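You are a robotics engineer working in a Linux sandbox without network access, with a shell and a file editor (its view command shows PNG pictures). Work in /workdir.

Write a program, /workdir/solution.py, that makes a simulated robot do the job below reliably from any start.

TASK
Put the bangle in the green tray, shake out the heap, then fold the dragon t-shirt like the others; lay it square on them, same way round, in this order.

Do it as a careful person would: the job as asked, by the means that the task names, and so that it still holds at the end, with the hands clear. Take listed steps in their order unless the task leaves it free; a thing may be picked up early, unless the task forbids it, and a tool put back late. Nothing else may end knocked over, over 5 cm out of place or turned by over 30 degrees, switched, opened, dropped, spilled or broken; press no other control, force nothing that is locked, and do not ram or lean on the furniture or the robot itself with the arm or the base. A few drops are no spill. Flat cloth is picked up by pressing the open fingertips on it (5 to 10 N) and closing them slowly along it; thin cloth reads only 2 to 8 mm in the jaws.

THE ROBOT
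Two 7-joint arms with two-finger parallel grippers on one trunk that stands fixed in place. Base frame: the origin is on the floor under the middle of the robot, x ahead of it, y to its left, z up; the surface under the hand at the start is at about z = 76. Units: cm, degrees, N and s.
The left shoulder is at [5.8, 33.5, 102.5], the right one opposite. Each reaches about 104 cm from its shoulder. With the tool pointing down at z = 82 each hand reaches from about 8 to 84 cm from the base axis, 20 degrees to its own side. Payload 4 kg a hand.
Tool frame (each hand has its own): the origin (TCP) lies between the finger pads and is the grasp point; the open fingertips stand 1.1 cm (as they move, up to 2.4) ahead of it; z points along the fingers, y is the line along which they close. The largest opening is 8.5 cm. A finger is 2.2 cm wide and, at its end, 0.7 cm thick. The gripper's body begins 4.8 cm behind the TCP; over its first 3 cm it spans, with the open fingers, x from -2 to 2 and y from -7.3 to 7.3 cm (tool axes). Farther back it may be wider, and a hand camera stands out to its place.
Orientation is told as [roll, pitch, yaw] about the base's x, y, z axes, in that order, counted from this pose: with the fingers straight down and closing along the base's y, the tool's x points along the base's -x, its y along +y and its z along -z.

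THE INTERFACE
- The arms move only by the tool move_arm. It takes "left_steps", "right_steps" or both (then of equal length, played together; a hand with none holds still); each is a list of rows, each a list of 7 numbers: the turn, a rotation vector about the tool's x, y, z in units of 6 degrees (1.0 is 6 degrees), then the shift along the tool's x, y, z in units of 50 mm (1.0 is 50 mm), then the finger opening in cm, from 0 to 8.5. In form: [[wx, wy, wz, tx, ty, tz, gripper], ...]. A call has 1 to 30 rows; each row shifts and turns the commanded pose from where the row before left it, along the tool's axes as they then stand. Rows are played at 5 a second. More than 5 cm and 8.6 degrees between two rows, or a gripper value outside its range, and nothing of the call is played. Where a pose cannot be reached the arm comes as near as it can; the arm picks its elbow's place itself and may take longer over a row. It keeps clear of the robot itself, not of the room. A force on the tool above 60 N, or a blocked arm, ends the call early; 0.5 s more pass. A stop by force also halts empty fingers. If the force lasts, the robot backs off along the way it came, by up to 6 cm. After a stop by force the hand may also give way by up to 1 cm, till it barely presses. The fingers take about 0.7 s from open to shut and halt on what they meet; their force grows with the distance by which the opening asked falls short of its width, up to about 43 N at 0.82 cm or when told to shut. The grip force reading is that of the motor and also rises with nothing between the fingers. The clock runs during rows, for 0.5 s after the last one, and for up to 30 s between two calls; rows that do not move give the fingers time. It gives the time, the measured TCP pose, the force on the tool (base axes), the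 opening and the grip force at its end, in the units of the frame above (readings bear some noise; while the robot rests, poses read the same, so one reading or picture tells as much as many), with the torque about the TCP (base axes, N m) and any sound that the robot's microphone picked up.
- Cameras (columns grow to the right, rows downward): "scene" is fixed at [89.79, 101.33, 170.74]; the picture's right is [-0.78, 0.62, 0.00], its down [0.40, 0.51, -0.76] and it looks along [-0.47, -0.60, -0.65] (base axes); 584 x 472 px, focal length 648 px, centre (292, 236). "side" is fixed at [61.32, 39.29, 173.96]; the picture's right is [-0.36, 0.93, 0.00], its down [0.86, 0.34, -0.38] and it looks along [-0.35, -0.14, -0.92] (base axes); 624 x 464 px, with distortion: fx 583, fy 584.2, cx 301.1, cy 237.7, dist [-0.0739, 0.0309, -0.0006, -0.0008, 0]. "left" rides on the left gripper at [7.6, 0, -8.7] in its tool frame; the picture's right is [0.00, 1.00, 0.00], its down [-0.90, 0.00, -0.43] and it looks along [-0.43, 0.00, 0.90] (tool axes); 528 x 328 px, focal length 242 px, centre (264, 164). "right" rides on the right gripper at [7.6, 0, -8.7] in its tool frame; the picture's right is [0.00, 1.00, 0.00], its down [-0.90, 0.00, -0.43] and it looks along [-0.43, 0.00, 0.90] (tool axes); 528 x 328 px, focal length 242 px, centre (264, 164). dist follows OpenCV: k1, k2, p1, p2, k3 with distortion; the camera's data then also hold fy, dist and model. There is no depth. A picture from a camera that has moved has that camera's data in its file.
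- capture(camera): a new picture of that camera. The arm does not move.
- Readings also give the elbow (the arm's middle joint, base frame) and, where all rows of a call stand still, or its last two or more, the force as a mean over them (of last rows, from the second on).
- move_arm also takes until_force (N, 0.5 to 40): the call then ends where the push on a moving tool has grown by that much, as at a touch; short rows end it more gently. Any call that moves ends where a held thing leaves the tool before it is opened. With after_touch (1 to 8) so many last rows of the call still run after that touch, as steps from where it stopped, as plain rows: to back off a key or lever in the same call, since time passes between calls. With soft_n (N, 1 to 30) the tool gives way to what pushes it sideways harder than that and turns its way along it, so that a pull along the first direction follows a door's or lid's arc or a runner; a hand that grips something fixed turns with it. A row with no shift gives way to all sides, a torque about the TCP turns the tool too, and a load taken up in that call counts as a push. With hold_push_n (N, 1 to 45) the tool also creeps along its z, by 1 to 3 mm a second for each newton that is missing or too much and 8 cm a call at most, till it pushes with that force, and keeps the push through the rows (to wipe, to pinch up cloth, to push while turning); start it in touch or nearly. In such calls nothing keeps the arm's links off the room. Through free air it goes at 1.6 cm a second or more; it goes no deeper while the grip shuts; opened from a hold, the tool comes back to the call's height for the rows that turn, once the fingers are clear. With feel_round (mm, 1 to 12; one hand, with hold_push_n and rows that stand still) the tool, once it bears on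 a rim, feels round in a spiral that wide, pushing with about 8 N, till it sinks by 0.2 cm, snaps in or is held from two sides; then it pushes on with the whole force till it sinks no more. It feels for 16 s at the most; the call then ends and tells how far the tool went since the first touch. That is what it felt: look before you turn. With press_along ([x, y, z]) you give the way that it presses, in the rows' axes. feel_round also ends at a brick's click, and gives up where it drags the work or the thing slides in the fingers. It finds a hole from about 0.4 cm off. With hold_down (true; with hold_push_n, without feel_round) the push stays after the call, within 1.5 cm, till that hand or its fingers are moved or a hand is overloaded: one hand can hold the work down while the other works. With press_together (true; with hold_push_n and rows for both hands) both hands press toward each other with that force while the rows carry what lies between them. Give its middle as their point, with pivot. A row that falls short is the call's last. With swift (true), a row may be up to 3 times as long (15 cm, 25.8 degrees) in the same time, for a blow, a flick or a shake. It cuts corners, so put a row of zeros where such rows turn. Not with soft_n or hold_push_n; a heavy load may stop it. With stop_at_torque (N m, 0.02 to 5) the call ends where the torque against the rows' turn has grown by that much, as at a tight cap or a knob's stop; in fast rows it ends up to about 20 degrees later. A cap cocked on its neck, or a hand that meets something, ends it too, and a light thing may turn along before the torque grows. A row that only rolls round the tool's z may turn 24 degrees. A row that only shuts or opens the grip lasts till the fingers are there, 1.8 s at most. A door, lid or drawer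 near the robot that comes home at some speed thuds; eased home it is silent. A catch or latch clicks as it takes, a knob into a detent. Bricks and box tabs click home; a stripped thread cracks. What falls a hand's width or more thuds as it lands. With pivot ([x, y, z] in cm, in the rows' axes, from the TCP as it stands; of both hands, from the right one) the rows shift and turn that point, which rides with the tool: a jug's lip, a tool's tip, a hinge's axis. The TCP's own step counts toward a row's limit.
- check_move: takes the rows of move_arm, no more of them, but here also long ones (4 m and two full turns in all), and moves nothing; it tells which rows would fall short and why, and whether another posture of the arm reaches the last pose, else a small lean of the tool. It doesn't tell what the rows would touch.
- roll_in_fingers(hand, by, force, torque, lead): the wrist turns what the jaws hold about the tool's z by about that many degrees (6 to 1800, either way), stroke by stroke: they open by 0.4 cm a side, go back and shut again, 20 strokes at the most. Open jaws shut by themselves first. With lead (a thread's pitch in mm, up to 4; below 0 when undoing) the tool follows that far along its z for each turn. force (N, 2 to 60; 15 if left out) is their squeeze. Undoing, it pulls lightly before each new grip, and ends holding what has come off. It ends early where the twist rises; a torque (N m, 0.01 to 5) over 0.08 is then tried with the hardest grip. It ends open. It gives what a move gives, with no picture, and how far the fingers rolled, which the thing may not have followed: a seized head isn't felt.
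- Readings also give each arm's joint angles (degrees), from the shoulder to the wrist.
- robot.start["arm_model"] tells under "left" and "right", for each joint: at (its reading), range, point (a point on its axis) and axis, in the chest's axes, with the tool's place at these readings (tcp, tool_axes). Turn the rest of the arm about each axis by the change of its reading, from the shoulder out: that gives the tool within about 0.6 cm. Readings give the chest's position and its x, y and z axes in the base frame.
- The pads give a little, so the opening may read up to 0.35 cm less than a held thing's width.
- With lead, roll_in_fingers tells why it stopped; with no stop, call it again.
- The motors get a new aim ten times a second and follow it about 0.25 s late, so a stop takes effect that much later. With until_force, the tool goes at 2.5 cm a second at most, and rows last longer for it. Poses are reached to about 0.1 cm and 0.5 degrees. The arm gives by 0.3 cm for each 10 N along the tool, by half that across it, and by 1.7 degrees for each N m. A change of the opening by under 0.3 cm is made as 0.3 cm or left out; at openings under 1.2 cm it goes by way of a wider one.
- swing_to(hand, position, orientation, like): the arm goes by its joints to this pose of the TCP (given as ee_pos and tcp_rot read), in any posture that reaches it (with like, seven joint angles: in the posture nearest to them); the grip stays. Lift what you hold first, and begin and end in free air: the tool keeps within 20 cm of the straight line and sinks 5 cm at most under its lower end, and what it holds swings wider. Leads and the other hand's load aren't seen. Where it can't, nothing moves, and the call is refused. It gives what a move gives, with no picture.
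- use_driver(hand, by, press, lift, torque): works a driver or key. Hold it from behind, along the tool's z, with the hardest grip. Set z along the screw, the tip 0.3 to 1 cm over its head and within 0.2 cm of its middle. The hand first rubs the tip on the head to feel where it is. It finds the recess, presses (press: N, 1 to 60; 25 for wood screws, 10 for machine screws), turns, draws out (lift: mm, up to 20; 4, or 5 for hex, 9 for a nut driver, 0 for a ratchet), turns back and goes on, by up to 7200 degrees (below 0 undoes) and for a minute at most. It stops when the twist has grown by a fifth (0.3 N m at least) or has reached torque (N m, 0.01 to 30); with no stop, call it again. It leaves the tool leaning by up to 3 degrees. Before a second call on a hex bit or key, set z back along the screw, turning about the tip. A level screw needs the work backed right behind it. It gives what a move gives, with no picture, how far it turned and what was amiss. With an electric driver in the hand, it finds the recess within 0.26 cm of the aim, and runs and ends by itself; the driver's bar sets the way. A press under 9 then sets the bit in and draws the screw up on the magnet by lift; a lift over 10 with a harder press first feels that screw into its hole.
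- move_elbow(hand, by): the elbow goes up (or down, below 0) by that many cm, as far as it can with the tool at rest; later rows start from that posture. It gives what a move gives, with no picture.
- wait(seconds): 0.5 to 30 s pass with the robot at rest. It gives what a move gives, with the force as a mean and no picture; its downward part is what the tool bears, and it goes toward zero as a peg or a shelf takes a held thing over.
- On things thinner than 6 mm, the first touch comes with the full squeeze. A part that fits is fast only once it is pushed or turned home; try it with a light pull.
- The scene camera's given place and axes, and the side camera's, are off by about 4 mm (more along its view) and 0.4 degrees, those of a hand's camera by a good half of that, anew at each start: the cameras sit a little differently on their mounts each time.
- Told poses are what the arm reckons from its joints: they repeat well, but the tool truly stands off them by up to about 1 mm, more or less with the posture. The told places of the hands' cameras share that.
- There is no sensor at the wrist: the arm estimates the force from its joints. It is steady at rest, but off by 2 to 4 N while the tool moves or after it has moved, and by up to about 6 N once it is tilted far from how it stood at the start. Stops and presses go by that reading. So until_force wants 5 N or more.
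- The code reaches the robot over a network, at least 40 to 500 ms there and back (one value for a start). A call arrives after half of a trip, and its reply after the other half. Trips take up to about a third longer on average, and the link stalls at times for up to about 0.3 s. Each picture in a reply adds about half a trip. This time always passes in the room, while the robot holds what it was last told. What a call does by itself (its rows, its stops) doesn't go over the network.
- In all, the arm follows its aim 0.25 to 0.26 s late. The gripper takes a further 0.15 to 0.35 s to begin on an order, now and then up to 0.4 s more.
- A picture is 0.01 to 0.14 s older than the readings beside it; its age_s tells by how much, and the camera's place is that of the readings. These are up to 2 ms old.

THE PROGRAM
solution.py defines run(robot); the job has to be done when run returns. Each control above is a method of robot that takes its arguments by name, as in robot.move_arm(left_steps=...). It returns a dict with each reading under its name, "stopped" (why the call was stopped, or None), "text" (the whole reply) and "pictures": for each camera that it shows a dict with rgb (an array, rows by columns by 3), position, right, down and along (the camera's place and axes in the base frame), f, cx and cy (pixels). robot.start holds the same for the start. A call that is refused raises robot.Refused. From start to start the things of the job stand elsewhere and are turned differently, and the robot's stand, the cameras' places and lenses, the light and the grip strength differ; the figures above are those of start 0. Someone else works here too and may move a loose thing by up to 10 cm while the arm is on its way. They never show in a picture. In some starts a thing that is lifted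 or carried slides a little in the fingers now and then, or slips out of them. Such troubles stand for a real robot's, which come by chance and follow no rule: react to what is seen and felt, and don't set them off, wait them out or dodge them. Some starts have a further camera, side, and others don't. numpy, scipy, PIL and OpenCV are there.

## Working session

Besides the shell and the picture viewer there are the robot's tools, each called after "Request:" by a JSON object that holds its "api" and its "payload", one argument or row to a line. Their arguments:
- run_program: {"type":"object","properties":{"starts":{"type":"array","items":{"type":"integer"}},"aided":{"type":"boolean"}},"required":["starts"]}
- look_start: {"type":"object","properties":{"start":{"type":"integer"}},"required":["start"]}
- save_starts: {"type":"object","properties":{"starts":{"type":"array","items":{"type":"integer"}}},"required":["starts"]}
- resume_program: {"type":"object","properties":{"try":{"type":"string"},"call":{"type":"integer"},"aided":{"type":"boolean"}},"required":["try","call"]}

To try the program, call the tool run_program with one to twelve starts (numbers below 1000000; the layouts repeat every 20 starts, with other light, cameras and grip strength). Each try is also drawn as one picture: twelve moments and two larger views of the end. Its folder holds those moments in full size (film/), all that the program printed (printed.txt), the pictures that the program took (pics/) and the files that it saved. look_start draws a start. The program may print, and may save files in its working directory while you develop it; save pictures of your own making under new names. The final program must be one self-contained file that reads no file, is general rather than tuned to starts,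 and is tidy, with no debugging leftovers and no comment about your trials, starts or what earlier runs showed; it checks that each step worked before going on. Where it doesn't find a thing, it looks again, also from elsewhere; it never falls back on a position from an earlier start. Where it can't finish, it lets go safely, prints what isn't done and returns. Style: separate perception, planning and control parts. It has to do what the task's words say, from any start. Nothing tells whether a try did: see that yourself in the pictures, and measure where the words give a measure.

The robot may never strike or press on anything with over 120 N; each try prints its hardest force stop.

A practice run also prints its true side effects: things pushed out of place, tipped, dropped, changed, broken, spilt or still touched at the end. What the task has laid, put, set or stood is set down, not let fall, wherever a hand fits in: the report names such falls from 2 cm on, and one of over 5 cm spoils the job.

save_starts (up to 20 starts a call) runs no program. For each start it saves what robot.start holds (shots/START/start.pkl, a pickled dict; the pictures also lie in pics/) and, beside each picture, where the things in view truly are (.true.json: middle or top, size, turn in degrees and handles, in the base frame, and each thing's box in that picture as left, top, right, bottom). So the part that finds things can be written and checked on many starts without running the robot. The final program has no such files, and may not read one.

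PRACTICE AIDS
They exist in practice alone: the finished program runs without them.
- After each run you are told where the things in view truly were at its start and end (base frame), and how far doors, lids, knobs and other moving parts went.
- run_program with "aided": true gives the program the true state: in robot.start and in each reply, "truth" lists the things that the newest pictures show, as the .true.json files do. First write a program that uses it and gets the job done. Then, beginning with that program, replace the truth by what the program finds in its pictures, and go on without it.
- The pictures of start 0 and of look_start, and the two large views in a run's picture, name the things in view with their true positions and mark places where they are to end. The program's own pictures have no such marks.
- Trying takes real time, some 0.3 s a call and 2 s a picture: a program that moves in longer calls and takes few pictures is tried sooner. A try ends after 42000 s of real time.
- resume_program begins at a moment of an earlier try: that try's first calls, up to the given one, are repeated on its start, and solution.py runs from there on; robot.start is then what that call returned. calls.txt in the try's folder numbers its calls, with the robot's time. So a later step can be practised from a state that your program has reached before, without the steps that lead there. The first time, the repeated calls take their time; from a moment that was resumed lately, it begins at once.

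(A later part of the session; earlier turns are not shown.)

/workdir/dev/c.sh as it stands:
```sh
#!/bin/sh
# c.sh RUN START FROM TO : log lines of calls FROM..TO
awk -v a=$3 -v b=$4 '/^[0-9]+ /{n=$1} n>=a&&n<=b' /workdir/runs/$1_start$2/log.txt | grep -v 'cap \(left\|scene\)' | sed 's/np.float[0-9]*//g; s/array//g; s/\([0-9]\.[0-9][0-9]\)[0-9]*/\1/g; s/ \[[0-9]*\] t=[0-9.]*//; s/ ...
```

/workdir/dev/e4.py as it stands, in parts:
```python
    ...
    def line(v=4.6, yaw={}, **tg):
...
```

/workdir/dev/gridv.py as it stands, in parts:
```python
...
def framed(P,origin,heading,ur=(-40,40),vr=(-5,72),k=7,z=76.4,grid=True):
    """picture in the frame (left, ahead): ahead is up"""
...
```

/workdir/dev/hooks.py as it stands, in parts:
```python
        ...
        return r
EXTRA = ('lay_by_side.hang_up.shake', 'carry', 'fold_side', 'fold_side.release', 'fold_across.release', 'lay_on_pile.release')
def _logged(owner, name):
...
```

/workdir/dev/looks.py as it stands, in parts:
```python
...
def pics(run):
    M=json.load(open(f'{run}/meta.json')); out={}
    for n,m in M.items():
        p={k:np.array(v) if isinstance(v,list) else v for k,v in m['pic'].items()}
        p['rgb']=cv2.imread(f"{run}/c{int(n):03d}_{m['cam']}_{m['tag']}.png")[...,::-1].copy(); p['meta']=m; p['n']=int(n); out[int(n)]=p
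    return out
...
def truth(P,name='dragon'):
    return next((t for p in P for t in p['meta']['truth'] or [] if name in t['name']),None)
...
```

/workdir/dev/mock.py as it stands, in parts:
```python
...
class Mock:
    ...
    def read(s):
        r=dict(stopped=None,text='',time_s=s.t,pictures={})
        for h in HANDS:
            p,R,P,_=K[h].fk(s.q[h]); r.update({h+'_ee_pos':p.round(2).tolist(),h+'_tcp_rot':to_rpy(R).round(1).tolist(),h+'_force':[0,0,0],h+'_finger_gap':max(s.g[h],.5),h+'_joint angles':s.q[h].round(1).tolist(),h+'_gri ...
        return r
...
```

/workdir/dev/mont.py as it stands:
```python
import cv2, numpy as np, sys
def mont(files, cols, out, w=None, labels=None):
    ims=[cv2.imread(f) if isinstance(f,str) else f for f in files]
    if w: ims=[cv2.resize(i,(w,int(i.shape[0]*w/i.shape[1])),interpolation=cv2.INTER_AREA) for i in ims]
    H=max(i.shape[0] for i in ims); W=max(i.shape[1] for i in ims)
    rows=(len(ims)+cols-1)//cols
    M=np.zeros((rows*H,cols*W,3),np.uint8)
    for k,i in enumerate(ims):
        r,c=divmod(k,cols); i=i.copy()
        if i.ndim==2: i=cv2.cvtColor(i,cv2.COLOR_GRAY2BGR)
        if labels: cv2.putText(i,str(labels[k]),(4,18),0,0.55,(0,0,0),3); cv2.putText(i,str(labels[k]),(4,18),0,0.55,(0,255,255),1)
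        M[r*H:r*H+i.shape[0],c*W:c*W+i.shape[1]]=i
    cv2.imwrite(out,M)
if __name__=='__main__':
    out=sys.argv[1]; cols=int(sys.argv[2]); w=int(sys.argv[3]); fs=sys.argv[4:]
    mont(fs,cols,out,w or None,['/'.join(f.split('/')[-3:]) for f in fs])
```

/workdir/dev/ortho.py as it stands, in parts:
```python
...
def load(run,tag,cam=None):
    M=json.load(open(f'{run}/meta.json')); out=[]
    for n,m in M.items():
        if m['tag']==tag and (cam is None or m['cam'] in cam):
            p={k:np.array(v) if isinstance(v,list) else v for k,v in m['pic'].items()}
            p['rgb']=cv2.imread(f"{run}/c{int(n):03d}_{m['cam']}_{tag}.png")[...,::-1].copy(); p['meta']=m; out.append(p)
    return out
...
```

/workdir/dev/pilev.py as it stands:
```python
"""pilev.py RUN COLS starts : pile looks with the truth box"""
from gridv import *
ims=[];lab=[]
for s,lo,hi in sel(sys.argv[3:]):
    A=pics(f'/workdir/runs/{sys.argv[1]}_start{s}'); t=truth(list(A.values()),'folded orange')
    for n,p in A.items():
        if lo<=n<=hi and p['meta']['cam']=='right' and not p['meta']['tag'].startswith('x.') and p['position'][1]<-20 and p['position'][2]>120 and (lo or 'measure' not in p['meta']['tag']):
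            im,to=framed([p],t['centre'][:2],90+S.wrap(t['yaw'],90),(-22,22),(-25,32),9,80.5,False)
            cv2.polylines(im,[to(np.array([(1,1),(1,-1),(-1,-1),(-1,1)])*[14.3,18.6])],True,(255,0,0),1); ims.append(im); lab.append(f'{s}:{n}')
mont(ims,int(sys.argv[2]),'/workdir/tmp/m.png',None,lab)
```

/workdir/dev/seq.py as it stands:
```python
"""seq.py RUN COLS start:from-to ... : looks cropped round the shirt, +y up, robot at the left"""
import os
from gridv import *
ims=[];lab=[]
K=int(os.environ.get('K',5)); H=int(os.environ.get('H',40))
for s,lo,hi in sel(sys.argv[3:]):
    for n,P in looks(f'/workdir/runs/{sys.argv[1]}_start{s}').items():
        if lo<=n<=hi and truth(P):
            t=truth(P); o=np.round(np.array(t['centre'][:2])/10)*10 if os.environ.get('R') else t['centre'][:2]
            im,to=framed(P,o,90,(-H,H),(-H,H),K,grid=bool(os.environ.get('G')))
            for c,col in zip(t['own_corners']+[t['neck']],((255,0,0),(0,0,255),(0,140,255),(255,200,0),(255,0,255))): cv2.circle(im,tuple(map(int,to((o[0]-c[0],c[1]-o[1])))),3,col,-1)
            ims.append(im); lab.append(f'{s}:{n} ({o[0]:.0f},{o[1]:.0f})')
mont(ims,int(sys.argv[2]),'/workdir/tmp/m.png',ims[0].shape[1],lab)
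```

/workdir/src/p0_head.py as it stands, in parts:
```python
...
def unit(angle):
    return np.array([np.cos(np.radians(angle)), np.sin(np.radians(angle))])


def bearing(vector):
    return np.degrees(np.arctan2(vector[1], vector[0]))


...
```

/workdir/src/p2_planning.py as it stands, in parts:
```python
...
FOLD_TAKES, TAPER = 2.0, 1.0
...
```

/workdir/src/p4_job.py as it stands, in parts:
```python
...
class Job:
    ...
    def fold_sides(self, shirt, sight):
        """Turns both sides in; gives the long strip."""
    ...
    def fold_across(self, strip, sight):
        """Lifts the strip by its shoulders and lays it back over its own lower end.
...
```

View /workdir/tmp/m.png

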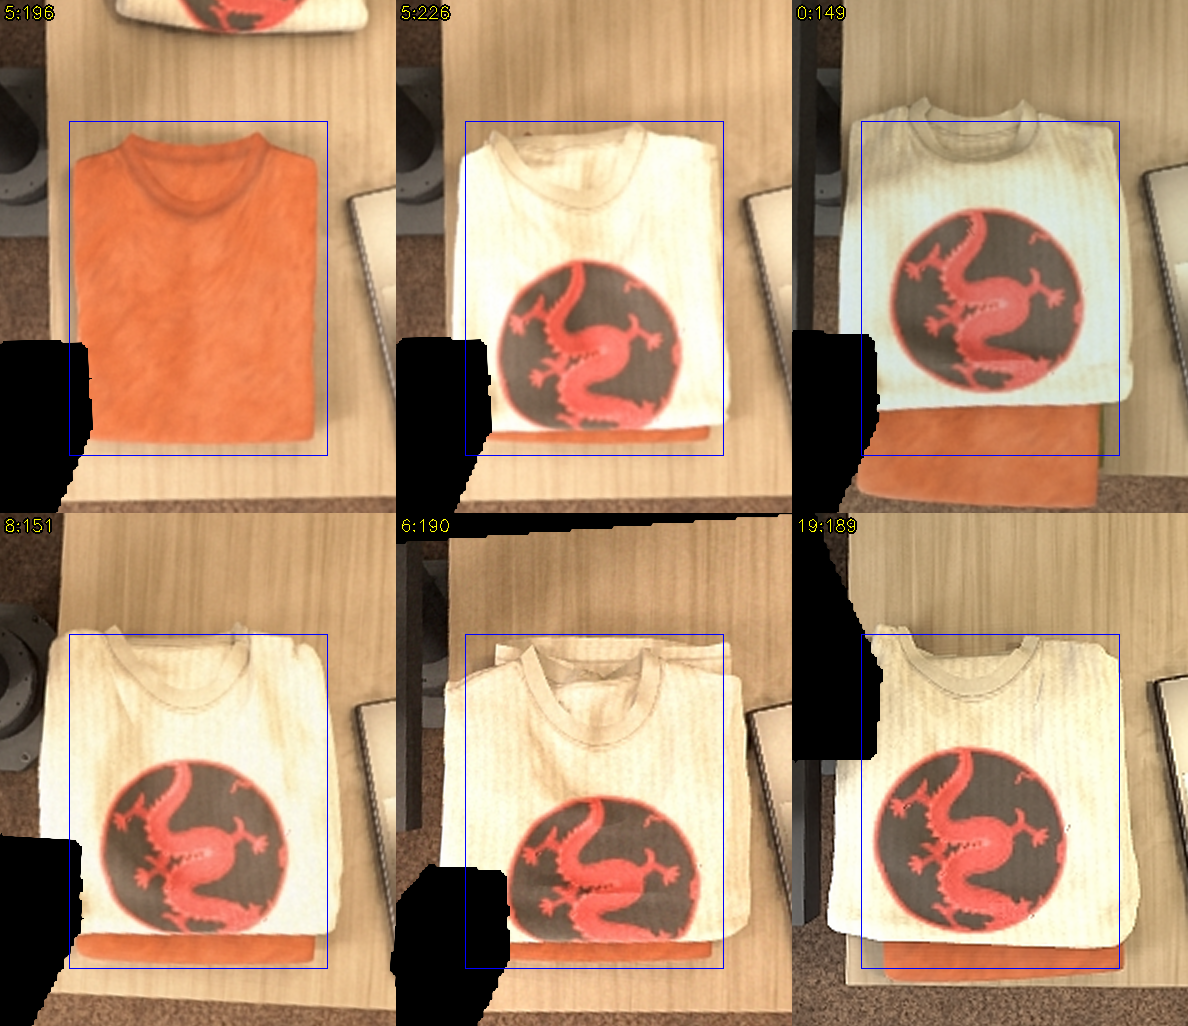

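```bash
cd /workdir/dev && python3 - <<'EOF'
import json
for s in (0,19,8,6,5,1):
    M=json.load(open(f'/workdir/runs/011_start{s}/meta.json')); last={}
    for n,m in M.items():
        for t in m['truth'] or []:
            if 'folded' in t['name']:
                v=(t['centre'],t['yaw'])
                if last.get(t['name'])!=v: print(s,n,t['name'][7:12],v,end='; '); last[t['name']]=v
    print(); print('   ',[ (t['corners'],t['top_z']) for t in m['truth'] if 'dragon' in t['name']])
EOF
for a in "0 134 149" "19 172 189" "1 195 203"; do Q=1 W=330 ./c.sh 011 $a | grep -v -E 'cap|>' | sed 's/lay_on_pile//'; done
```

```text
0 30 orang ([39.8, -35.3, 78.9], 1.0); 0 85 green ([39.9, -34.5, 76.9], 0.0); 0 140 orang ([39.3, -42.2, 78.9], -2.0); 0 140 green ([39.9, -38.2, 76.9], 0.0); 
    [([[55.1, -47.2, 80.2], [53.6, -17.1, 77.8], [23.5, -16.4, 76.2], [25.7, -48.9, 82.7]], 83.1)]
19 127 orang ([39.3, -31.3, 78.9], 0.0); 19 127 green ([39.7, -30.4, 76.9], -1.0); 19 179 orang ([39.8, -33.0, 78.9], 3.0); 19 179 green ([39.7, -32.2, 76.9], 2.0); 
    [([[52.8, -15.6, 81.7], [26.2, -11.3, 79.4], [21.7, -45.2, 79.9], [53.5, -45.9, 81.2]], 83.3)]
8 31 orang ([54.7, -29.0, 78.9], 3.0); 8 86 green ([54.7, -28.3, 76.9], 2.0); 8 141 orang ([54.7, -29.6, 78.9], 2.0); 
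    [([[69.7, -42.6, 81.5], [65.3, -11.3, 81.9], [37.9, -13.2, 81.6], [40.2, -44.1, 80.8]], 83.9)]
6 30 orang ([39.4, -42.7, 78.9], 0.0); 6 128 green ([39.7, -41.8, 76.9], -1.0); 6 184 orang ([39.4, -42.8, 78.9], 0.0); 
    [([[55.9, -55.7, 82.3], [54.3, -25.2, 81.5], [23.3, -29.2, 81.2], [24.0, -57.0, 81.2]], 83.5)]
5 30 orang ([44.4, -37.2, 78.9], -1.0); 5 146 green ([44.9, -36.2, 76.9], -2.0); 
    [([[58.5, -52.3, 81.8], [58.0, -21.7, 80.4], [33.1, -21.1, 80.2], [30.3, -52.2, 82.2]], 84.9)]
1 30 orang ([39.5, -46.9, 78.9], 2.0); 
    [([[68.5, 9.2, 76.8], [37.0, 13.4, 77.3], [32.7, -14.3, 78.9], [61.4, -19.6, 78.1]], 80.4)]
134 +4.8 .measure_pile 6 l[56.7,36.0,136.8] F[1,0,0] g8.48 q[3,16,17,32,-11,102,7] r[39.3,-38.5,123.0] F[0,1,0] g8.51 q[-60,8,-34,72,-22,106,111] 
136 +4.9 .pinch 9 l[36.0,3.5,85.6] F[1,0,-1] g4.48 q[34,28,-10,110,2,40,48] r[62.8,1.7,85.4] F[-2,0,-2] g4.52 q[44,62,38,46,-33,80,-20] 
137 +1.4 .pinch 4 l[36.6,3.5,79.0] F[2,0,10] g4.55 q[35,36,-9,113,4,29,47] r[63.0,1.7,79.0] F[0,-1,8] g4.55 q[43,66,35,50,-34,73,-18] 
138 +7.9 .pinch 5 l[36.6,3.4,79.2] F[4,0,13] g0.4 q[36,36,-9,113,4,29,46] r[63.1,1.6,79.2] F[-3,-2,10] g0.65 q[43,65,35,49,-34,73,-18] 
139 +5.0 .carry 21 l[26.1,-45.2,83.3] F[4,5,9] g0.36 q[75,56,0,79,4,-4,8] r[53.4,-46.2,83.2] F[-1,1,5] g0.59 q[6,42,36,95,-30,53,43] 
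143 +4.9 .release 3 l[26.0,-45.0,88.3] F[2,0,0] g3.47 q[75,52,-1,78,4,2,8] r[53.4,-46.2,88.7] F[0,2,0] g3.53 q[8,37,38,92,-25,60,40] 
147 +3.8 .uncross 7 l[40.3,14.8,100.7] F[-1,-1,-1] g3.47 q[22,14,-7,98,2,68,58] r[58.1,-46.3,108.5] F[-1,1,-1] g3.53 q[4,35,40,56,-22,96,30] 
148 +2.4  6 l[56.7,36.1,136.7] F[-1,-1,0] g8.51 q[2,16,16,32,-10,102,7] r[39.4,-38.6,122.8] F[0,0,0] g8.51 q[-60,7,-34,72,-22,105,111] 
172 +2.3 .measure_pile 6 l[56.7,36.0,136.8] F[1,-1,-1] g8.51 q[3,16,16,33,-10,102,7] r[38.8,-28.6,123.0] F[1,1,0] g8.51 q[99,18,98,76,7,100,-90] 
173 +1.4 .measure_pile.raise_elbow  l[56.7,36.0,136.8] F[1,-1,0] g8.51 q[3,16,16,33,-10,102,7] r[38.8,-28.6,123.0] F[0,0,-1] g8.51 q[97,9,82,75,17,103,-101]  right hand out of reach,approached as far as the arm can: row 1
175 +4.0 .pinch 9 l[33.7,7.6,85.4] F[0,0,2] g4.52 q[35,25,-10,116,6,39,49] r[62.0,4.3,85.2] F[0,1,0] g4.52 q[44,62,32,43,-29,80,-29] 
176 +1.4 .pinch 4 l[33.8,7.7,79.1] F[1,-1,10] g4.65 q[37,33,-7,120,9,27,46] r[62.0,4.3,79.0] F[0,0,6] g4.52 q[44,66,33,48,-31,73,-27] 
177 +7.1 .pinch 5 l[34.0,7.4,79.3] F[7,0,18] g0.79 q[37,33,-7,119,9,27,46] r[62.0,4.6,79.1] F[-1,1,10] g0.59 q[45,66,33,47,-31,73,-27] 
178 +4.9 .carry 21 l[23.7,-42.0,82.2] F[3,3,4] g0.56 q[77,54,1,87,5,-10,9] r[53.0,-44.6,83.0] F[-1,2,3] g0.43 q[6,40,32,97,-26,50,35] 
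182 +2.6 .release 3 l[23.7,-42.0,87.8] F[0,-2,-2] g3.46 q[76,48,0,86,6,-2,9] r[53.0,-44.6,88.9] F[0,-1,0] g3.53 q[8,35,34,93,-22,58,32] 
186 +2.7 .uncross 7 l[40.0,15.1,100.2] F[1,-2,-2] g3.46 q[19,13,-10,100,2,66,62] r[58.0,-44.6,108.4] F[0,0,0] g3.53 q[5,33,36,58,-19,94,24] 
187 +3.2  6 l[57.1,35.5,137.0] F[1,-1,-1] g8.51 q[2,18,12,30,-7,104,5] r[39.1,-28.5,122.8] F[0,-1,-1] g8.51 q[88,35,117,75,-13,102,-67] 
188 +2.7 .raise_elbow  l[57.0,35.6,137.0] F[0,0,-1] g8.51 q[2,18,12,30,-7,104,5] r[39.0,-28.5,122.9] F[0,0,0] g8.51 q[85,6,64,75,21,104,-107]  right hand out of reach,approached as far as the arm can: row 1
195 +3.6 .measure_pile 6 l[56.8,35.9,136.8] F[0,-2,-1] g8.52 q[1,17,12,31,-9,103,6] r[38.8,-49.9,123.1] F[1,-2,0] g8.52 q[-82,14,-51,66,-13,104,120] 
196 +1.8 .measure_pile.raise_elbow  l[56.8,36.0,136.8] F[2,0,-1] g8.52 q[1,17,12,31,-9,103,6] r[38.8,-49.9,123.1] F[1,-3,-1] g8.52 q[-64,10,-22,66,-20,106,126]  right hand out of reach,approached as far as the arm can: row 1
198 +4.0 .pinch 10 l[35.4,-9.6,96.2] F[-1,0,-2] g4.52 q[44,30,-16,84,6,62,32] r[60.5,-19.6,93.0] F[0,-1,-2] g4.52 q[32,42,37,73,-26,73,-4]  left hand out of reach,approached as far as the arm can: row 9 (row 9: the arm would meet the other arm; short by 5.2 cm and 7.0 degrees)
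  ! Mishap a hand fell short
199 +2.3 put_down.release 3 l[35.4,-9.5,102.2] F[0,2,-3] g3.52 q[43,27,-16,77,5,72,32] r[60.5,-19.4,98.8] F[0,0,-1] g3.52 q[33,40,39,66,-24,82,-6] 
200 +1.2 uncross 3 l[39.9,15.2,100.3] F[0,2,0] g3.52 q[17,13,-13,100,3,67,61] r[60.4,-19.4,108.4] F[0,-2,-1] g3.52 q[30,38,39,50,-23,98,-10] 
201 +2.1 open_out 6 l[56.8,35.5,137.0] F[-2,3,-2] g8.48 q[0,18,9,29,-6,104,5] r[52.8,-7.1,133.9] F[0,-3,0] g8.52 q[55,23,43,32,-9,102,-22] 
```

```bash
cd /workdir/dev && R=../runs/011_start; f() { ls $R$1/c*_$2_x.$3.png | tail -1; }; L=""; for s in 0 19; do L="$L $(f $s scene lay_on_pile.carry) $(f $s left lay_on_pile.carry) $(f $s right lay_on_pile.carry)"; done; python3 mont.py ../tmp/m.png 3 520 $L; ls ../runs/011_start0/film
```

```text
00_0s.png
01_29s.png
02_49s.png
03_77s.png
04_110s.png
05_133s.png
06_175s.png
07_206s.png
08_229s.png
09_256s.png
10_262s.png
11_303s.png
```

View /workdir/tmp/m.png

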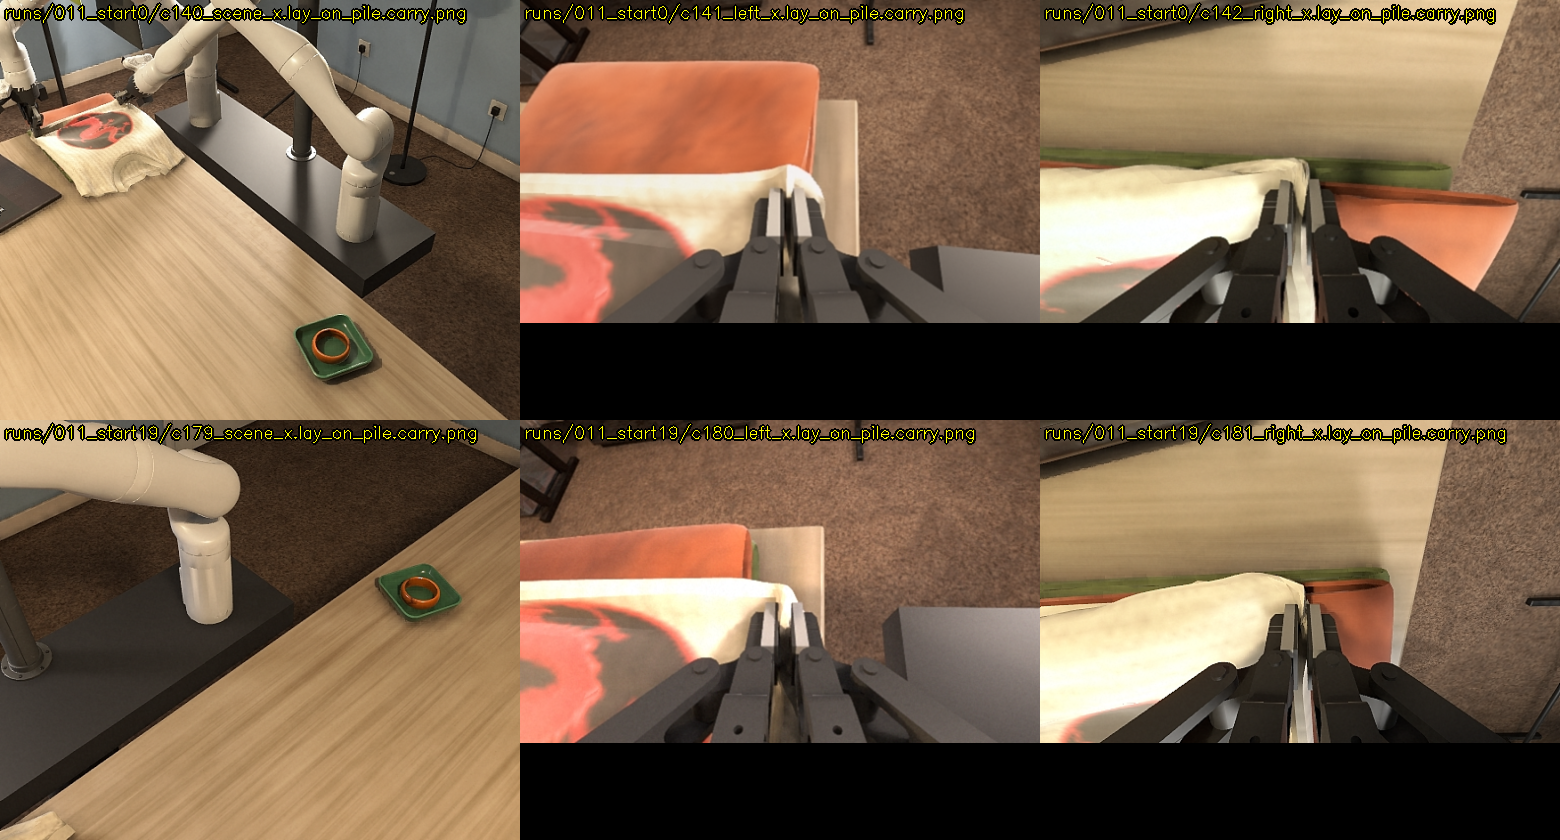

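```bash
cd /workdir/dev && cat trouble.sh; W=330 ./trouble.sh 011 | grep -v -E 'raise_elbow|Mishap' | sed 's/the commanded pose is now the measured one//g; s/stopped in row [0-9]* (left hand): the arm was blocked;/BLK/g' | cut -c1-290
```

```text
#!/bin/sh
cd /workdir; grep 'reach\|stopped\|swing\|clear\|elbow' runs/$1*/log.txt | grep -v 'put_bangle_away.swing\|stretch' | sed 's/runs...._start//; s/.log.txt//; s/ F\[[^]]*\] g[0-9.]*//g; s/ \[[0-9]*\] t=[0-9.]*//; s/out of reach, approached as far as the arm can: //; s/(1 is at the shoulder)//; s/\.[0-9]\([],]\)/\1/g; s/open_out\.//' | cut -c1-${W:-230}
1:198 +4.0 lay_on_pile.pinch 10 l[35,-9,96] q[44,30,-16,84,6,62,32] r[60,-19,93] q[32,42,37,73,-26,73,-4]  left hand row 9 (row 9: the arm would meet the other arm; short by 5.2 cm and 7.0 degrees)
12:101 +4.3 spread.hang_up.pinch 9 l[88,66,79] q[-12,79,8,27,28,44,-54] r[43,11,85] q[48,47,-4,72,3,62,8] BLK  stops so far: 1 BLK 
12:132 +4.4 spread.hang_up.pinch 9 l[90,64,81] q[-14,78,-6,27,44,42,-55] r[61,-0,85] q[30,55,0,54,0,71,30] BLK  stops so far: 2 BLK 
18:18 +3.2 put_bangle_away.carry_bangle 1 l[49,47,80] q[-20,38,-3,103,3,39,15] r[52,-7,133] q[40,30,11,14,8,115,-26] stopped in row 1 (left hand): the force on the tool changed by as much as was asked; the commanded pose now lies on the row's line, as far along as the tool got stopped in r
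3:112 +5.4 fold_sides.fold_side.pinch 9 l[96,45,81] q[6,79,30,29,2,35,-42] r[83,-8,82] q[8,72,0,30,-30,61,63] BLK  stops so far: 1 BLK 
3:117 +5.1 fold_sides.fold_side.pinch 9 l[96,44,80] q[6,79,27,29,4,36,-42] r[84,-8,83] q[8,72,-2,30,-28,61,63] BLK  stops so far: 2 BLK 
3:122 +5.7 fold_sides.fold_side.pinch 9 l[96,45,81] q[5,78,25,30,6,35,-42] r[84,-8,84] q[7,71,-3,29,-26,61,61] BLK  stops so far: 3 BLK 
5:200 +2.1 lay_on_pile.carry 20 l[36,-5,83] q[10,60,-72,100,63,62,-7] r[60,-8,83] q[45,56,46,69,-39,71,-2]  left hand row 3 (row 3: the arm would meet the other arm; short by 1.7 cm and 1.0 degrees)
5:204 +1.5 lay_on_pile.carry 17 l[35,-8,84] q[14,58,-72,98,62,63,-10] r[59,-10,85] q[45,53,48,73,-39,70,1]  left hand row 1 (row 1: the arm would meet the other arm; short by 1.8 cm and 1.0 degrees)
5:208 +1.5 lay_on_pile.carry 16 l[34,-10,86] q[18,56,-71,95,61,64,-12] r[58,-12,86] q[45,50,48,77,-37,70,4]  left hand row 1 (row 1: the arm would meet the other arm; short by 1.0 cm and 1.0 degrees)
5:212 +1.6 lay_on_pile.carry 15 l[33,-11,87] q[19,56,-72,94,62,64,-14] r[57,-14,88] q[45,47,48,79,-36,69,6]  left hand row 1 (row 1: the arm would meet the other arm; short by 2.4 cm and 1.0 degrees)
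6:175 +4.5 lay_on_pile.pinch 10 l[29,-5,95] q[45,26,-20,93,9,63,27] r[54,-13,92] q[44,38,39,81,-25,69,-11]  left hand row 9 (row 9: the arm would meet the other arm; short by 3.5 cm and 5.0 degrees)
7:53 +3.6 spread.hang_up.pinch 9 l[89,61,81] q[-6,76,21,28,10,47,-49] r[56,1,85] q[31,51,-5,63,4,66,29] BLK  stops so far: 1 BLK 
7:103 +3.8 spread.hang_up.pinch 9 l[91,60,80] q[-6,79,17,28,20,40,-52] r[66,4,86] q[31,66,0,30,-2,82,35] BLK  stops so far: 2 BLK 
7:134 +3.9 spread.hang_up.pinch 9 l[91,64,81] q[-11,79,8,26,27,40,-50] r[63,6,85] q[35,65,3,30,-3,84,32] BLK  stops so far: 3 BLK 
7:161 +3.7 spread.hang_up.pinch 9 l[91,60,80] q[-7,78,12,27,24,41,-52] r[62,1,85] q[33,59,4,46,-4,76,35] BLK  stops so far: 4 BLK 
```

```bash
cd /workdir/dev && python3 - <<'EOF'
import re,glob,collections,json
D=collections.defaultdict(list)
for f in glob.glob('/workdir/runs/011_start*/log.txt'):
    L=open(f).read().split('\n')
    for i,l in enumerate(L[:-1]):
        m=re.match(r'(\d+) \[(\d+)\] t=\S+ \S+ (\S+)',l)
        if not m: continue
        q=[json.loads(x) for x in re.findall(r'q(\[[^]]*\])',l)]
        t=m[3].replace('open_out.','')
        if t.endswith('pinch') and not '.pinch' in L[i+1]: D[t].append((q[0][2],q[1][2]))
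        if ' cap right' in L[i+1] and 'x.' not in L[i+1]: D['pile' if 'pile' in L[i+1] else 'look'].append((q[0][2],q[1][2]))
import numpy as np
for t,v in D.items(): print(t,len(v),np.percentile(v,(0,25,50,75,100),axis=0).T.astype(int).tolist())
EOF
sed -n 1,4p ../runs/011_start18/calls.txt | cut -c1-400; Q=1 W=250 ./c.sh 011 18 1 3;  Q=1 W=250 ./c.sh 011 18 27 35 | grep -v '>'
```

```text
look 140 [[-35, -13, -8, -1, 41], [-18, 10, 15, 27, 45]]
pile 23 [[-19, -10, -1, 12, 39], [-61, -34, -29, 30, 82]]
take_end.pinch 31 [[-40, -18, -4, 2, 25], [6, 15, 18, 24, 43]]
spread.hang_up.pinch 29 [[-6, 4, 8, 12, 33], [-20, -4, 0, 4, 20]]
lay_by_side.hang_up.pinch 27 [[-42, -19, -4, 5, 31], [-38, -17, 3, 9, 21]]
fold_sides.fold_side.pinch 17 [[-14, 12, 20, 25, 51], [-40, -13, -3, 4, 13]]
fold_across.pinch 6 [[-22, -17, -11, -3, 8], [-10, -7, 4, 13, 28]]
lay_on_pile.pinch 6 [[-68, -16, -15, -10, -7], [0, 33, 34, 36, 45]]
take_heap.take_end.pinch 5 [[-19, 1, 13, 19, 20], [14, 19, 19, 22, 38]]
1 9.0 s swing_to
2 17.9 s swing_to
3 20.2 s move_arm
4 20.6 s capture
1 +9.0 put_bangle_away.swing  l[43.7,32.4,109.1] F[0,0,0] g8.53 q[61,23,88,90,-23,89,-153] r[52.9,-7.0,133.9] F[-4,0,2] g8.53 q[40,30,11,14,8,115,-26] 
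2 +8.9 put_bangle_away.swing  l[56.9,36.0,136.9] F[-1,-1,0] g8.53 q[-3,25,6,15,-7,115,4] r[52.9,-7.0,133.9] F[-3,0,-2] g8.53 q[40,30,11,14,8,115,-26] 
3 +2.3 put_bangle_away.search 4 l[28.8,42.1,128.8] F[-2,-2,0] g8.53 q[-13,-22,13,83,-6,96,24] r[52.9,-7.0,133.9] F[-1,0,-1] g8.53 q[40,30,11,14,8,115,-26] 
27 +2.7 survey 5 l[56.5,35.9,136.7] F[0,-1,-1] g8.5 q[-8,16,-7,32,2,102,2] r[52.8,-7.1,133.8] F[0,1,-1] g8.53 q[42,22,11,31,10,102,-28] 
28 cap right survey ([[59.7,-17.5,76.2],[61.1,-11.2,76.1],[72.0,-4.7,77.1],[65.2,-10.6,76.1]],0.13)
30 +3.8 survey.measure_pile 6 l[56.7,36.0,136.9] F[-1,-2,2] g8.5 q[-8,17,-7,31,1,102,3] r[54.6,-36.7,122.9] F[-2,0,0] g8.53 q[28,24,32,50,14,102,-86] 
31 cap right survey.measure_pile ([[59.7,-17.5,76.2],[61.1,-11.2,76.1],[72.0,-4.7,77.1],[65.2,-10.6,76.1]],0.13)
32 +3.6 open_out 6 l[56.8,36.0,136.9] F[0,-2,1] g8.5 q[-8,18,-7,30,2,103,2] r[52.8,-7.3,133.8] F[-1,3,0] g8.53 q[42,21,9,31,11,102,-29] 
33 cap right open_out ([[59.7,-17.5,76.2],[61.1,-11.2,76.1],[72.0,-4.7,77.1],[65.2,-10.6,76.1]],0.13)
35 +4.8 take_heap 9 l[59.0,-6.5,86.6] F[-1,0,-1] g8.5 q[32,58,-15,46,13,76,-5] r[59.9,-45.9,112.4] F[-1,2,0] g8.53 q[-8,36,15,42,-9,103,18] 
```

```bash
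cd /workdir/dev && cat t_dec.py; python3 t_dec.py 011 5 2:60-160 3:60-112 14:60-180 18:60-190 | cut -c1-200
```

```text
from looks import *
from multiprocessing import Pool
def one(a):
    s,lo,hi=a; out=[]; L=looks(f'/workdir/runs/{sys.argv[1]}_start{s}'); T=S.Table(L[min(L)]); R=S.Room(T)
    for n,P in L.items():
        if not lo<=n<=hi: continue
        g=T.shirt(P); im=rgbmap(P); t=truth(P); outline(im,T.taken,(255,255,0)); outline(im,g.cloth,(0,160,0)); l=f'{s}:{n} A{S.area(g.cloth):.0f}'
        if t['lies_open']>.42:
            sh=S.ShirtFit(g).best(); l+=' %.3f %s f%.0f c%.0f'%(sh.misfit,'up' if sh.face_up else 'dn',S.wrap(sh.flap),sh.crease)
            for p,c in zip(sh.parts(),((255,0,0),(0,0,255))):
                if len(p): poly(im,p,c)
            h=S.side_holds(sh,g,R)
            for q in h[0].values() if h else []: cv2.circle(im,tuple(map(int,S.cells(q.point))),7,(0,0,0),1)
        for c,col in zip(t['own_corners'] if t else [],((255,0,0),(0,0,255),(0,140,255),(255,200,0))): dot(im,c,col,2)
        out.append((up(im)[:270,20:380],l))
    return out
o=sum(Pool(2).map(one,list(sel(sys.argv[3:]))),[])
mont([a for a,b in o],int(sys.argv[2]),'/workdir/tmp/m.png',min(1750//int(sys.argv[2]),570),[b for a,b in o])
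```

View /workdir/tmp/m.png

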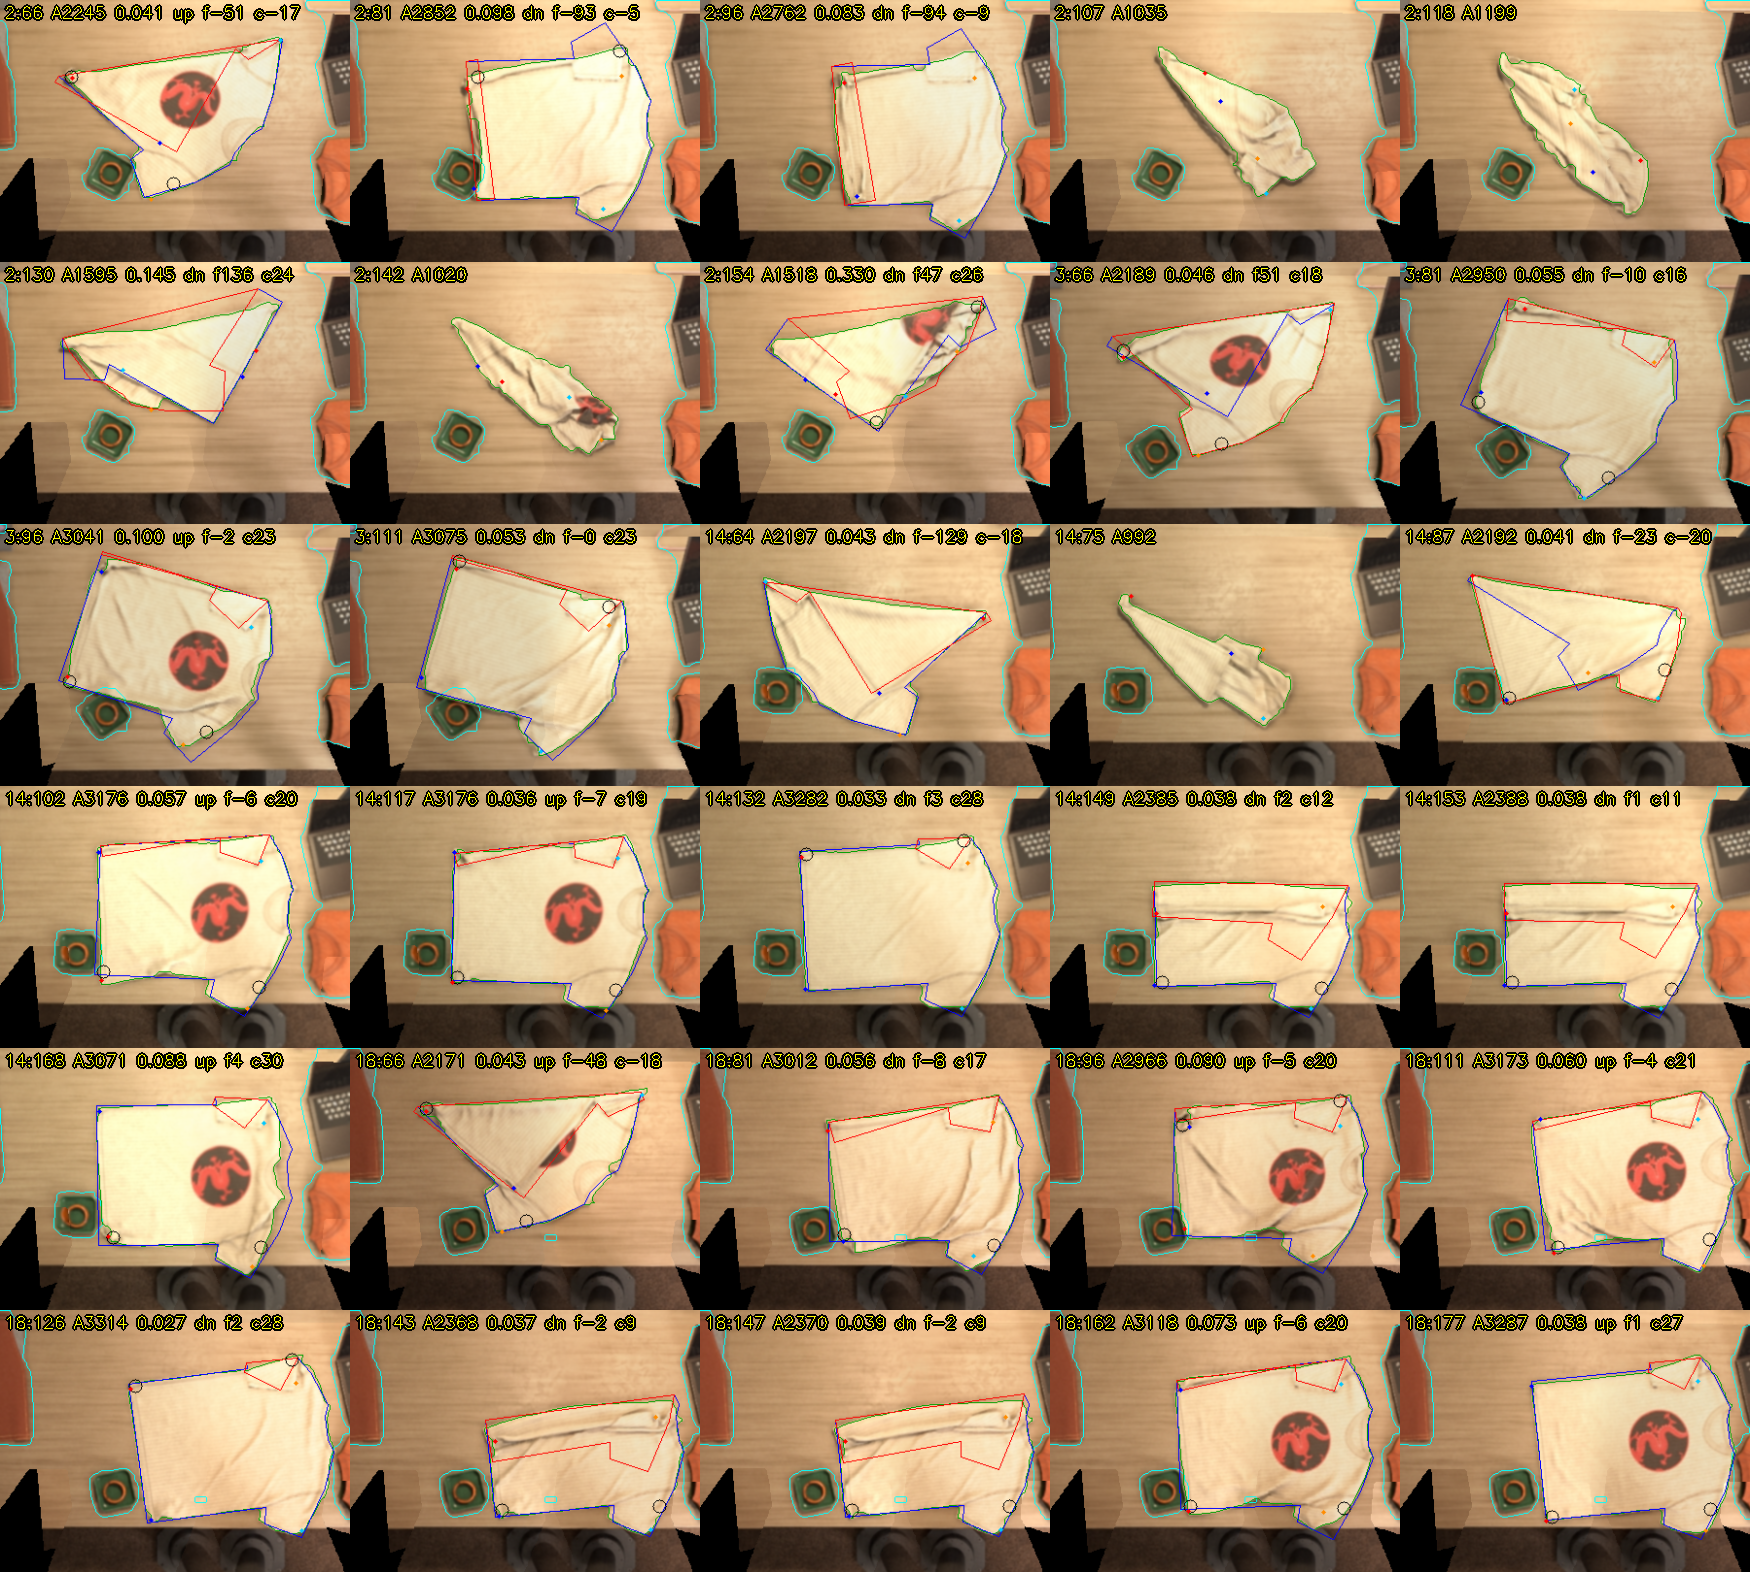

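```bash
cd /workdir/dev && cat > t_cross.py <<'EOF'
from gridv import *
import re,glob
np.set_printoptions(precision=1,suppress=True)
for d in sorted(glob.glob(f'/workdir/runs/{sys.argv[1]}_start*')):
    log=open(d+'/log.txt').read()
    for m in re.finditer(r'best_frame Shirt\(hem=array\(\[(.*?)\]\), heading=(\d+).*\n(\d+) .*fold_across.pinch',log):
        o=np.array(eval(m[1])); hd=int(m[2]); n0=int(m[3]); loc=lambda p:np.array([(np.array(p)[...,:2]-o)@S.unit(hd),(np.array(p)[...,:2]-o)@S.unit(hd+90)]).T
        A=pics(d); print(d.split('start')[1],o,hd,*re.findall('# (.*)',log))
        last=None
        for n,p in A.items():
            t=truth([p])
            if t and n>=n0-1 and ('fold_across' in p['meta']['tag'] or n==n0-1) and p['meta']['cam']=='left' and 'release' not in p['meta']['tag'] and p['meta']['tag']!=last and n<n0+25:
                last=p['meta']['tag']; print('  ',n,last[-7:],'hem',*loc(t['own_corners'][:2]),'sl',*loc(t['own_corners'][2:]),'neck',loc(t['neck']),*(['box',*loc(t['corners'])] if last=='fold_across' else []))
EOF
python3 t_cross.py 011
cat > t_crease.py <<'EOF'
from gridv import *
import re,glob
ims=[];lab=[]
for s in sys.argv[2:]:
    d=f'/workdir/runs/{sys.argv[1]}_start{s}'; log=open(d+'/log.txt').read(); A=pics(d)
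    for m in re.finditer(r'(far|near)_crease \[\[(.*?)\] \[(.*?)\]\]\n(\d+) ',log):
        c=np.array([m[2].split(),m[3].split()],float); n=int(m[4]); hd=S.bearing(c[1]-c[0])
        P=[p for k,p in A.items() if n<k<n+12 and p['meta']['tag'].endswith('x.fold_sides.fold_side') and p['meta']['cam']!='scene'][:2]
        row=[]
        for p in P:
            v=(p['position'][:2]+p['along'][:2]*(p['position'][2]-76.6)/-p['along'][2]-c[0])@S.unit(hd)
            im,to=framed([p],c[0]+v*S.unit(hd),hd,(-7,7),(-9,9),10,76.6,False)
            for u in (-4,-2,0,2,4): cv2.line(im,tuple(map(int,to((u,-9)))),tuple(map(int,to((u,9)))),(0,0,255) if u==0 else (255,120,0),1)
            row.append(im)
        ims.append(np.vstack(row[::-1])); lab.append(f'{s} {m[1]}')
mont(ims,12,'/workdir/tmp/m.png',None,lab)
EOF
python3 t_crease.py 011 0 1 5 6 8 19
```

```text
0 [ 48. -10.] 86 tip ear 0 0
   114 ld_side hem [ 67.7 -18.6] [ 65.7 -24.3] sl [ 10.3 -23.7] [ 15.9 -16.6] neck [  4.  -10.8]
   120 s.carry hem [31.   1.4] [31.2 -5.2] sl [ 29.2 -11.7] [27.5  1.4] neck [22.6  2.3]
   133 _across hem [36.2  0.8] [37.3 -4.2] sl [ 38.2 -11.1] [32.9  0.7] neck [31.1  1.5] box [ 38.8 -13.3] [38.8 14. ] [11.7 15. ] [ 11.3 -15.9]
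1 [ 47. -22.] 84 ear 45 90
   175 ld_side hem [ 70.8 -23.2] [ 70.2 -31. ] sl [ 14.7 -25.9] [18.1 -6.7] neck [  8.2 -13.5]
   181 s.carry hem [33.5 -2.4] [ 33.7 -10.7] sl [16.7 -3.6] [16.7 14.9] neck [24.   0.6]
   194 _across hem [35.  -2.8] [ 35.1 -11.3] sl [18.9 -2.9] [18.6 14.8] neck [33.2  1.6] box [ 33.3 -18.1] [34.2 13.6] [ 6.2 15. ] [  3.9 -14.1]
19 [48. -6.] 86 ear 0 0
   152 ld_side hem [ 66.8 -16.2] [ 64.8 -27. ] sl [  8.6 -25.3] [12.9 -7.3] neck [  3.1 -15.1]
   158 s.carry hem [31.9  3.9] [31.5 -8.4] sl [ 27.6 -10.1] [24.2 12.3] neck [22.6  2.9]
   171 _across hem [36.6  3.6] [36.9 -6.5] sl [35.  -8.6] [29.2 12. ] neck [31.3  2.5] box [ 37.4 -13.4] [38.7 14. ] [11.2 17.2] [  9.7 -13.7]
5 [ 50. -11.] 86 ear 90 0
   175 ld_side hem [ 63.4 -20.5] [ 60.8 -26.2] sl [  6.4 -22.7] [12.8 -5.1] neck [ -0.8 -12.2]
   181 s.carry hem [32.1  1.7] [30.5 -4.9] sl [18.9 -5.5] [20.8  9.6] neck [22.5  2.8]
   194 _across hem [34.4  2.9] [33.5 -3.7] sl [23.5 -5.3] [24.   9.2] neck [35.6  2.7] box [ 34.6 -13.4] [33.8 13.2] [ 5.6 14.6] [  5.4 -14.8]
6 [ 43. -17.] 84 ear 45 90
   153 ld_side hem [ 66.3 -23.7] [ 65.9 -28.9] sl [ 10.5 -22.4] [14.2 -8.2] neck [  3.4 -19.1]
   159 s.carry hem [32.4  0.9] [33.  -4.8] sl [18.4 -8.6] [19.5  8.9] neck [21.9  1.1]
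   172 _across hem [34.  1.] [34.5 -5.1] sl [20.1 -8.7] [21.1  8.8] neck [30.4  0.9] box [ 34.5 -14.8] [34.6 13.8] [ 5.6 16.6] [  3.8 -12. ]
8 [56. -5.] 92 ear 0 0
   115 ld_side hem [60.1 -8.3] [ 59.1 -16.4] sl [  2.9 -19.6] [5.5 5.2] neck [-4.1 -7.5]
   121 s.carry hem [33.   5.7] [33.1 -5.4] sl [ 20.  -11.5] [21.6 15. ] neck [20.2  1. ]
   134 _across hem [36.6  5.5] [38.3 -4.4] sl [ 27.6 -11.3] [24.5 13.9] neck [32.7  0.2] box [ 10.8 -17.8] [ 38.3 -13.7] [36.  13.1] [ 7.1 11.9]
```

View /workdir/tmp/m.png

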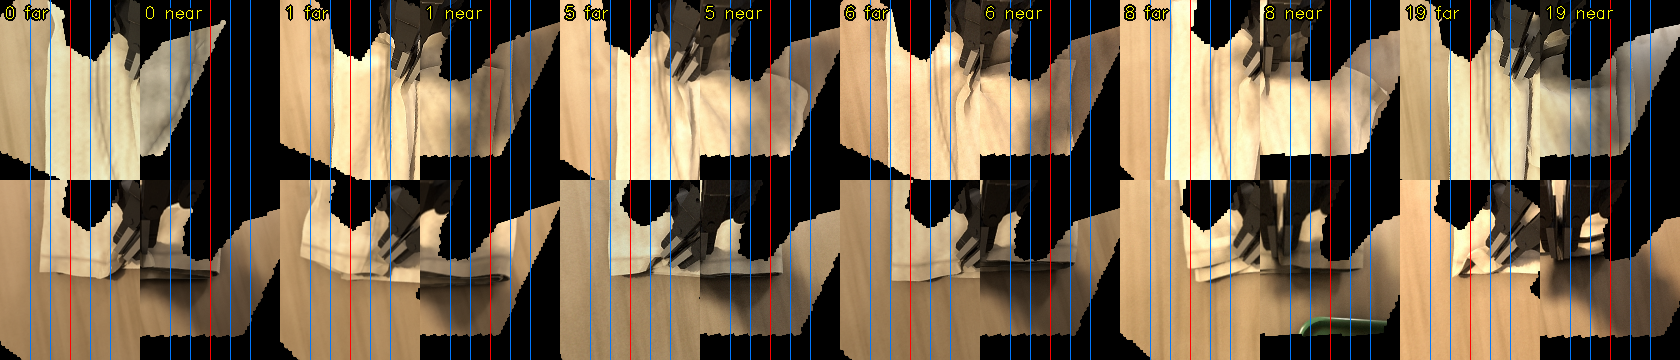

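```bash
cd /workdir/dev
R=../runs/011_start; f() { ls $R$1/c*_$2_x.*shake.png | head -1; }; L=""; for c in scene left; do for s in 2 0 8 3 18; do L="$L $(f $s $c)"; done; done; python3 mont.py ../tmp/a.png 5 350 $L; python3 t_dec.py 011 5 2:66-66 0:65-65 8:66-66 3:66-66 18:66-66; python3 -c "
import cv2,numpy as np
a=cv2.imread('../tmp/a.png');b=cv2.imread('../tmp/m.png');cv2.imwrite('../tmp/m.png',np.vstack([b,a[:500]]))"; for s in 2 0 8 3 18; do grep -m1 side_holds ../runs/011_start$s/log.txt | sed 's/array//g; s/Pose//g; s/point=//g; s/ //g' | cut -c1-200;  grep -m1 'lay_by_side.hang_up.shake' ../runs/011_start$s/log.txt | cut -c50-170; done
```

```text
>side_holds({'left':(([85.3,58.7,76.]),yaw=43.66778014613035,lean=([18.8,18.])),'right':(([48.7,23.7,76.]),yaw=43.66778014613035,lean=([1.4,1.4]))},45)
up.shake 12 l[29.1,37.2,142.9] F[3,0,1] g0.44 q[-21,-21,0,59,-7,103,-126] r[36.1,-17.1,143.0] F[1,3,-1] g0.41 q[30,-6,2,4
>side_holds({'left':(([79.,72.,76.]),yaw=-27.806765423624455,lean=([42.5,-22.4])),'right':(([41.3,31.3,76.]),yaw=47.19323457637555,lean=([4.8,5.1]))},150)
up.shake 12 l[33.6,63.6,143.0] F[0,-1,-2] g0.32 q[-20,4,35,38,-6,104,-99] r[21.0,7.6,143.1] F[1,1,-1] g0.32 q[59,7,-16,34
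>side_holds({'left':(([89.,73.7,76.]),yaw=30.66188482838824,lean=([33.5,19.9])),'right':(([42.3,46.,76.]),yaw=60.661884828388224,lean=([24.,42.7]))},45)
up.shake 12 l[28.0,56.6,143.0] F[1,0,-1] g0.28 q[-34,-9,8,49,4,104,-87] r[25.3,-0.5,142.9] F[1,1,-1] g0.28 q[31,0,-28,41,
>side_holds({'left':(([81.3,58.,76.]),yaw=46.453895465108886,lean=([12.4,13.])),'right':(([49.3,24.3,76.]),yaw=46.45389546510888,lean=([2.8,2.9]))},45)
up.shake 12 l[36.5,60.8,143.0] F[-2,-2,-1] g0.43 q[-31,4,14,37,-3,104,-74] r[21.4,9.2,143.0] F[1,0,-3] g0.36 q[71,9,2,32,
>side_holds({'left':(([91.,57.,76.]),yaw=-28.39713291933975,lean=([47.5,-25.7])),'right':(([52.3,22.7,76.]),yaw=41.602867080660246,lean=([3.7,3.3]))},150)
up.shake 12 l[29.9,31.8,142.9] F[-1,-1,0] g0.36 q[8,-19,2,56,2,105,-155] r[35.0,-25.5,143.0] F[0,3,0] g0.36 q[21,-12,4,51
```

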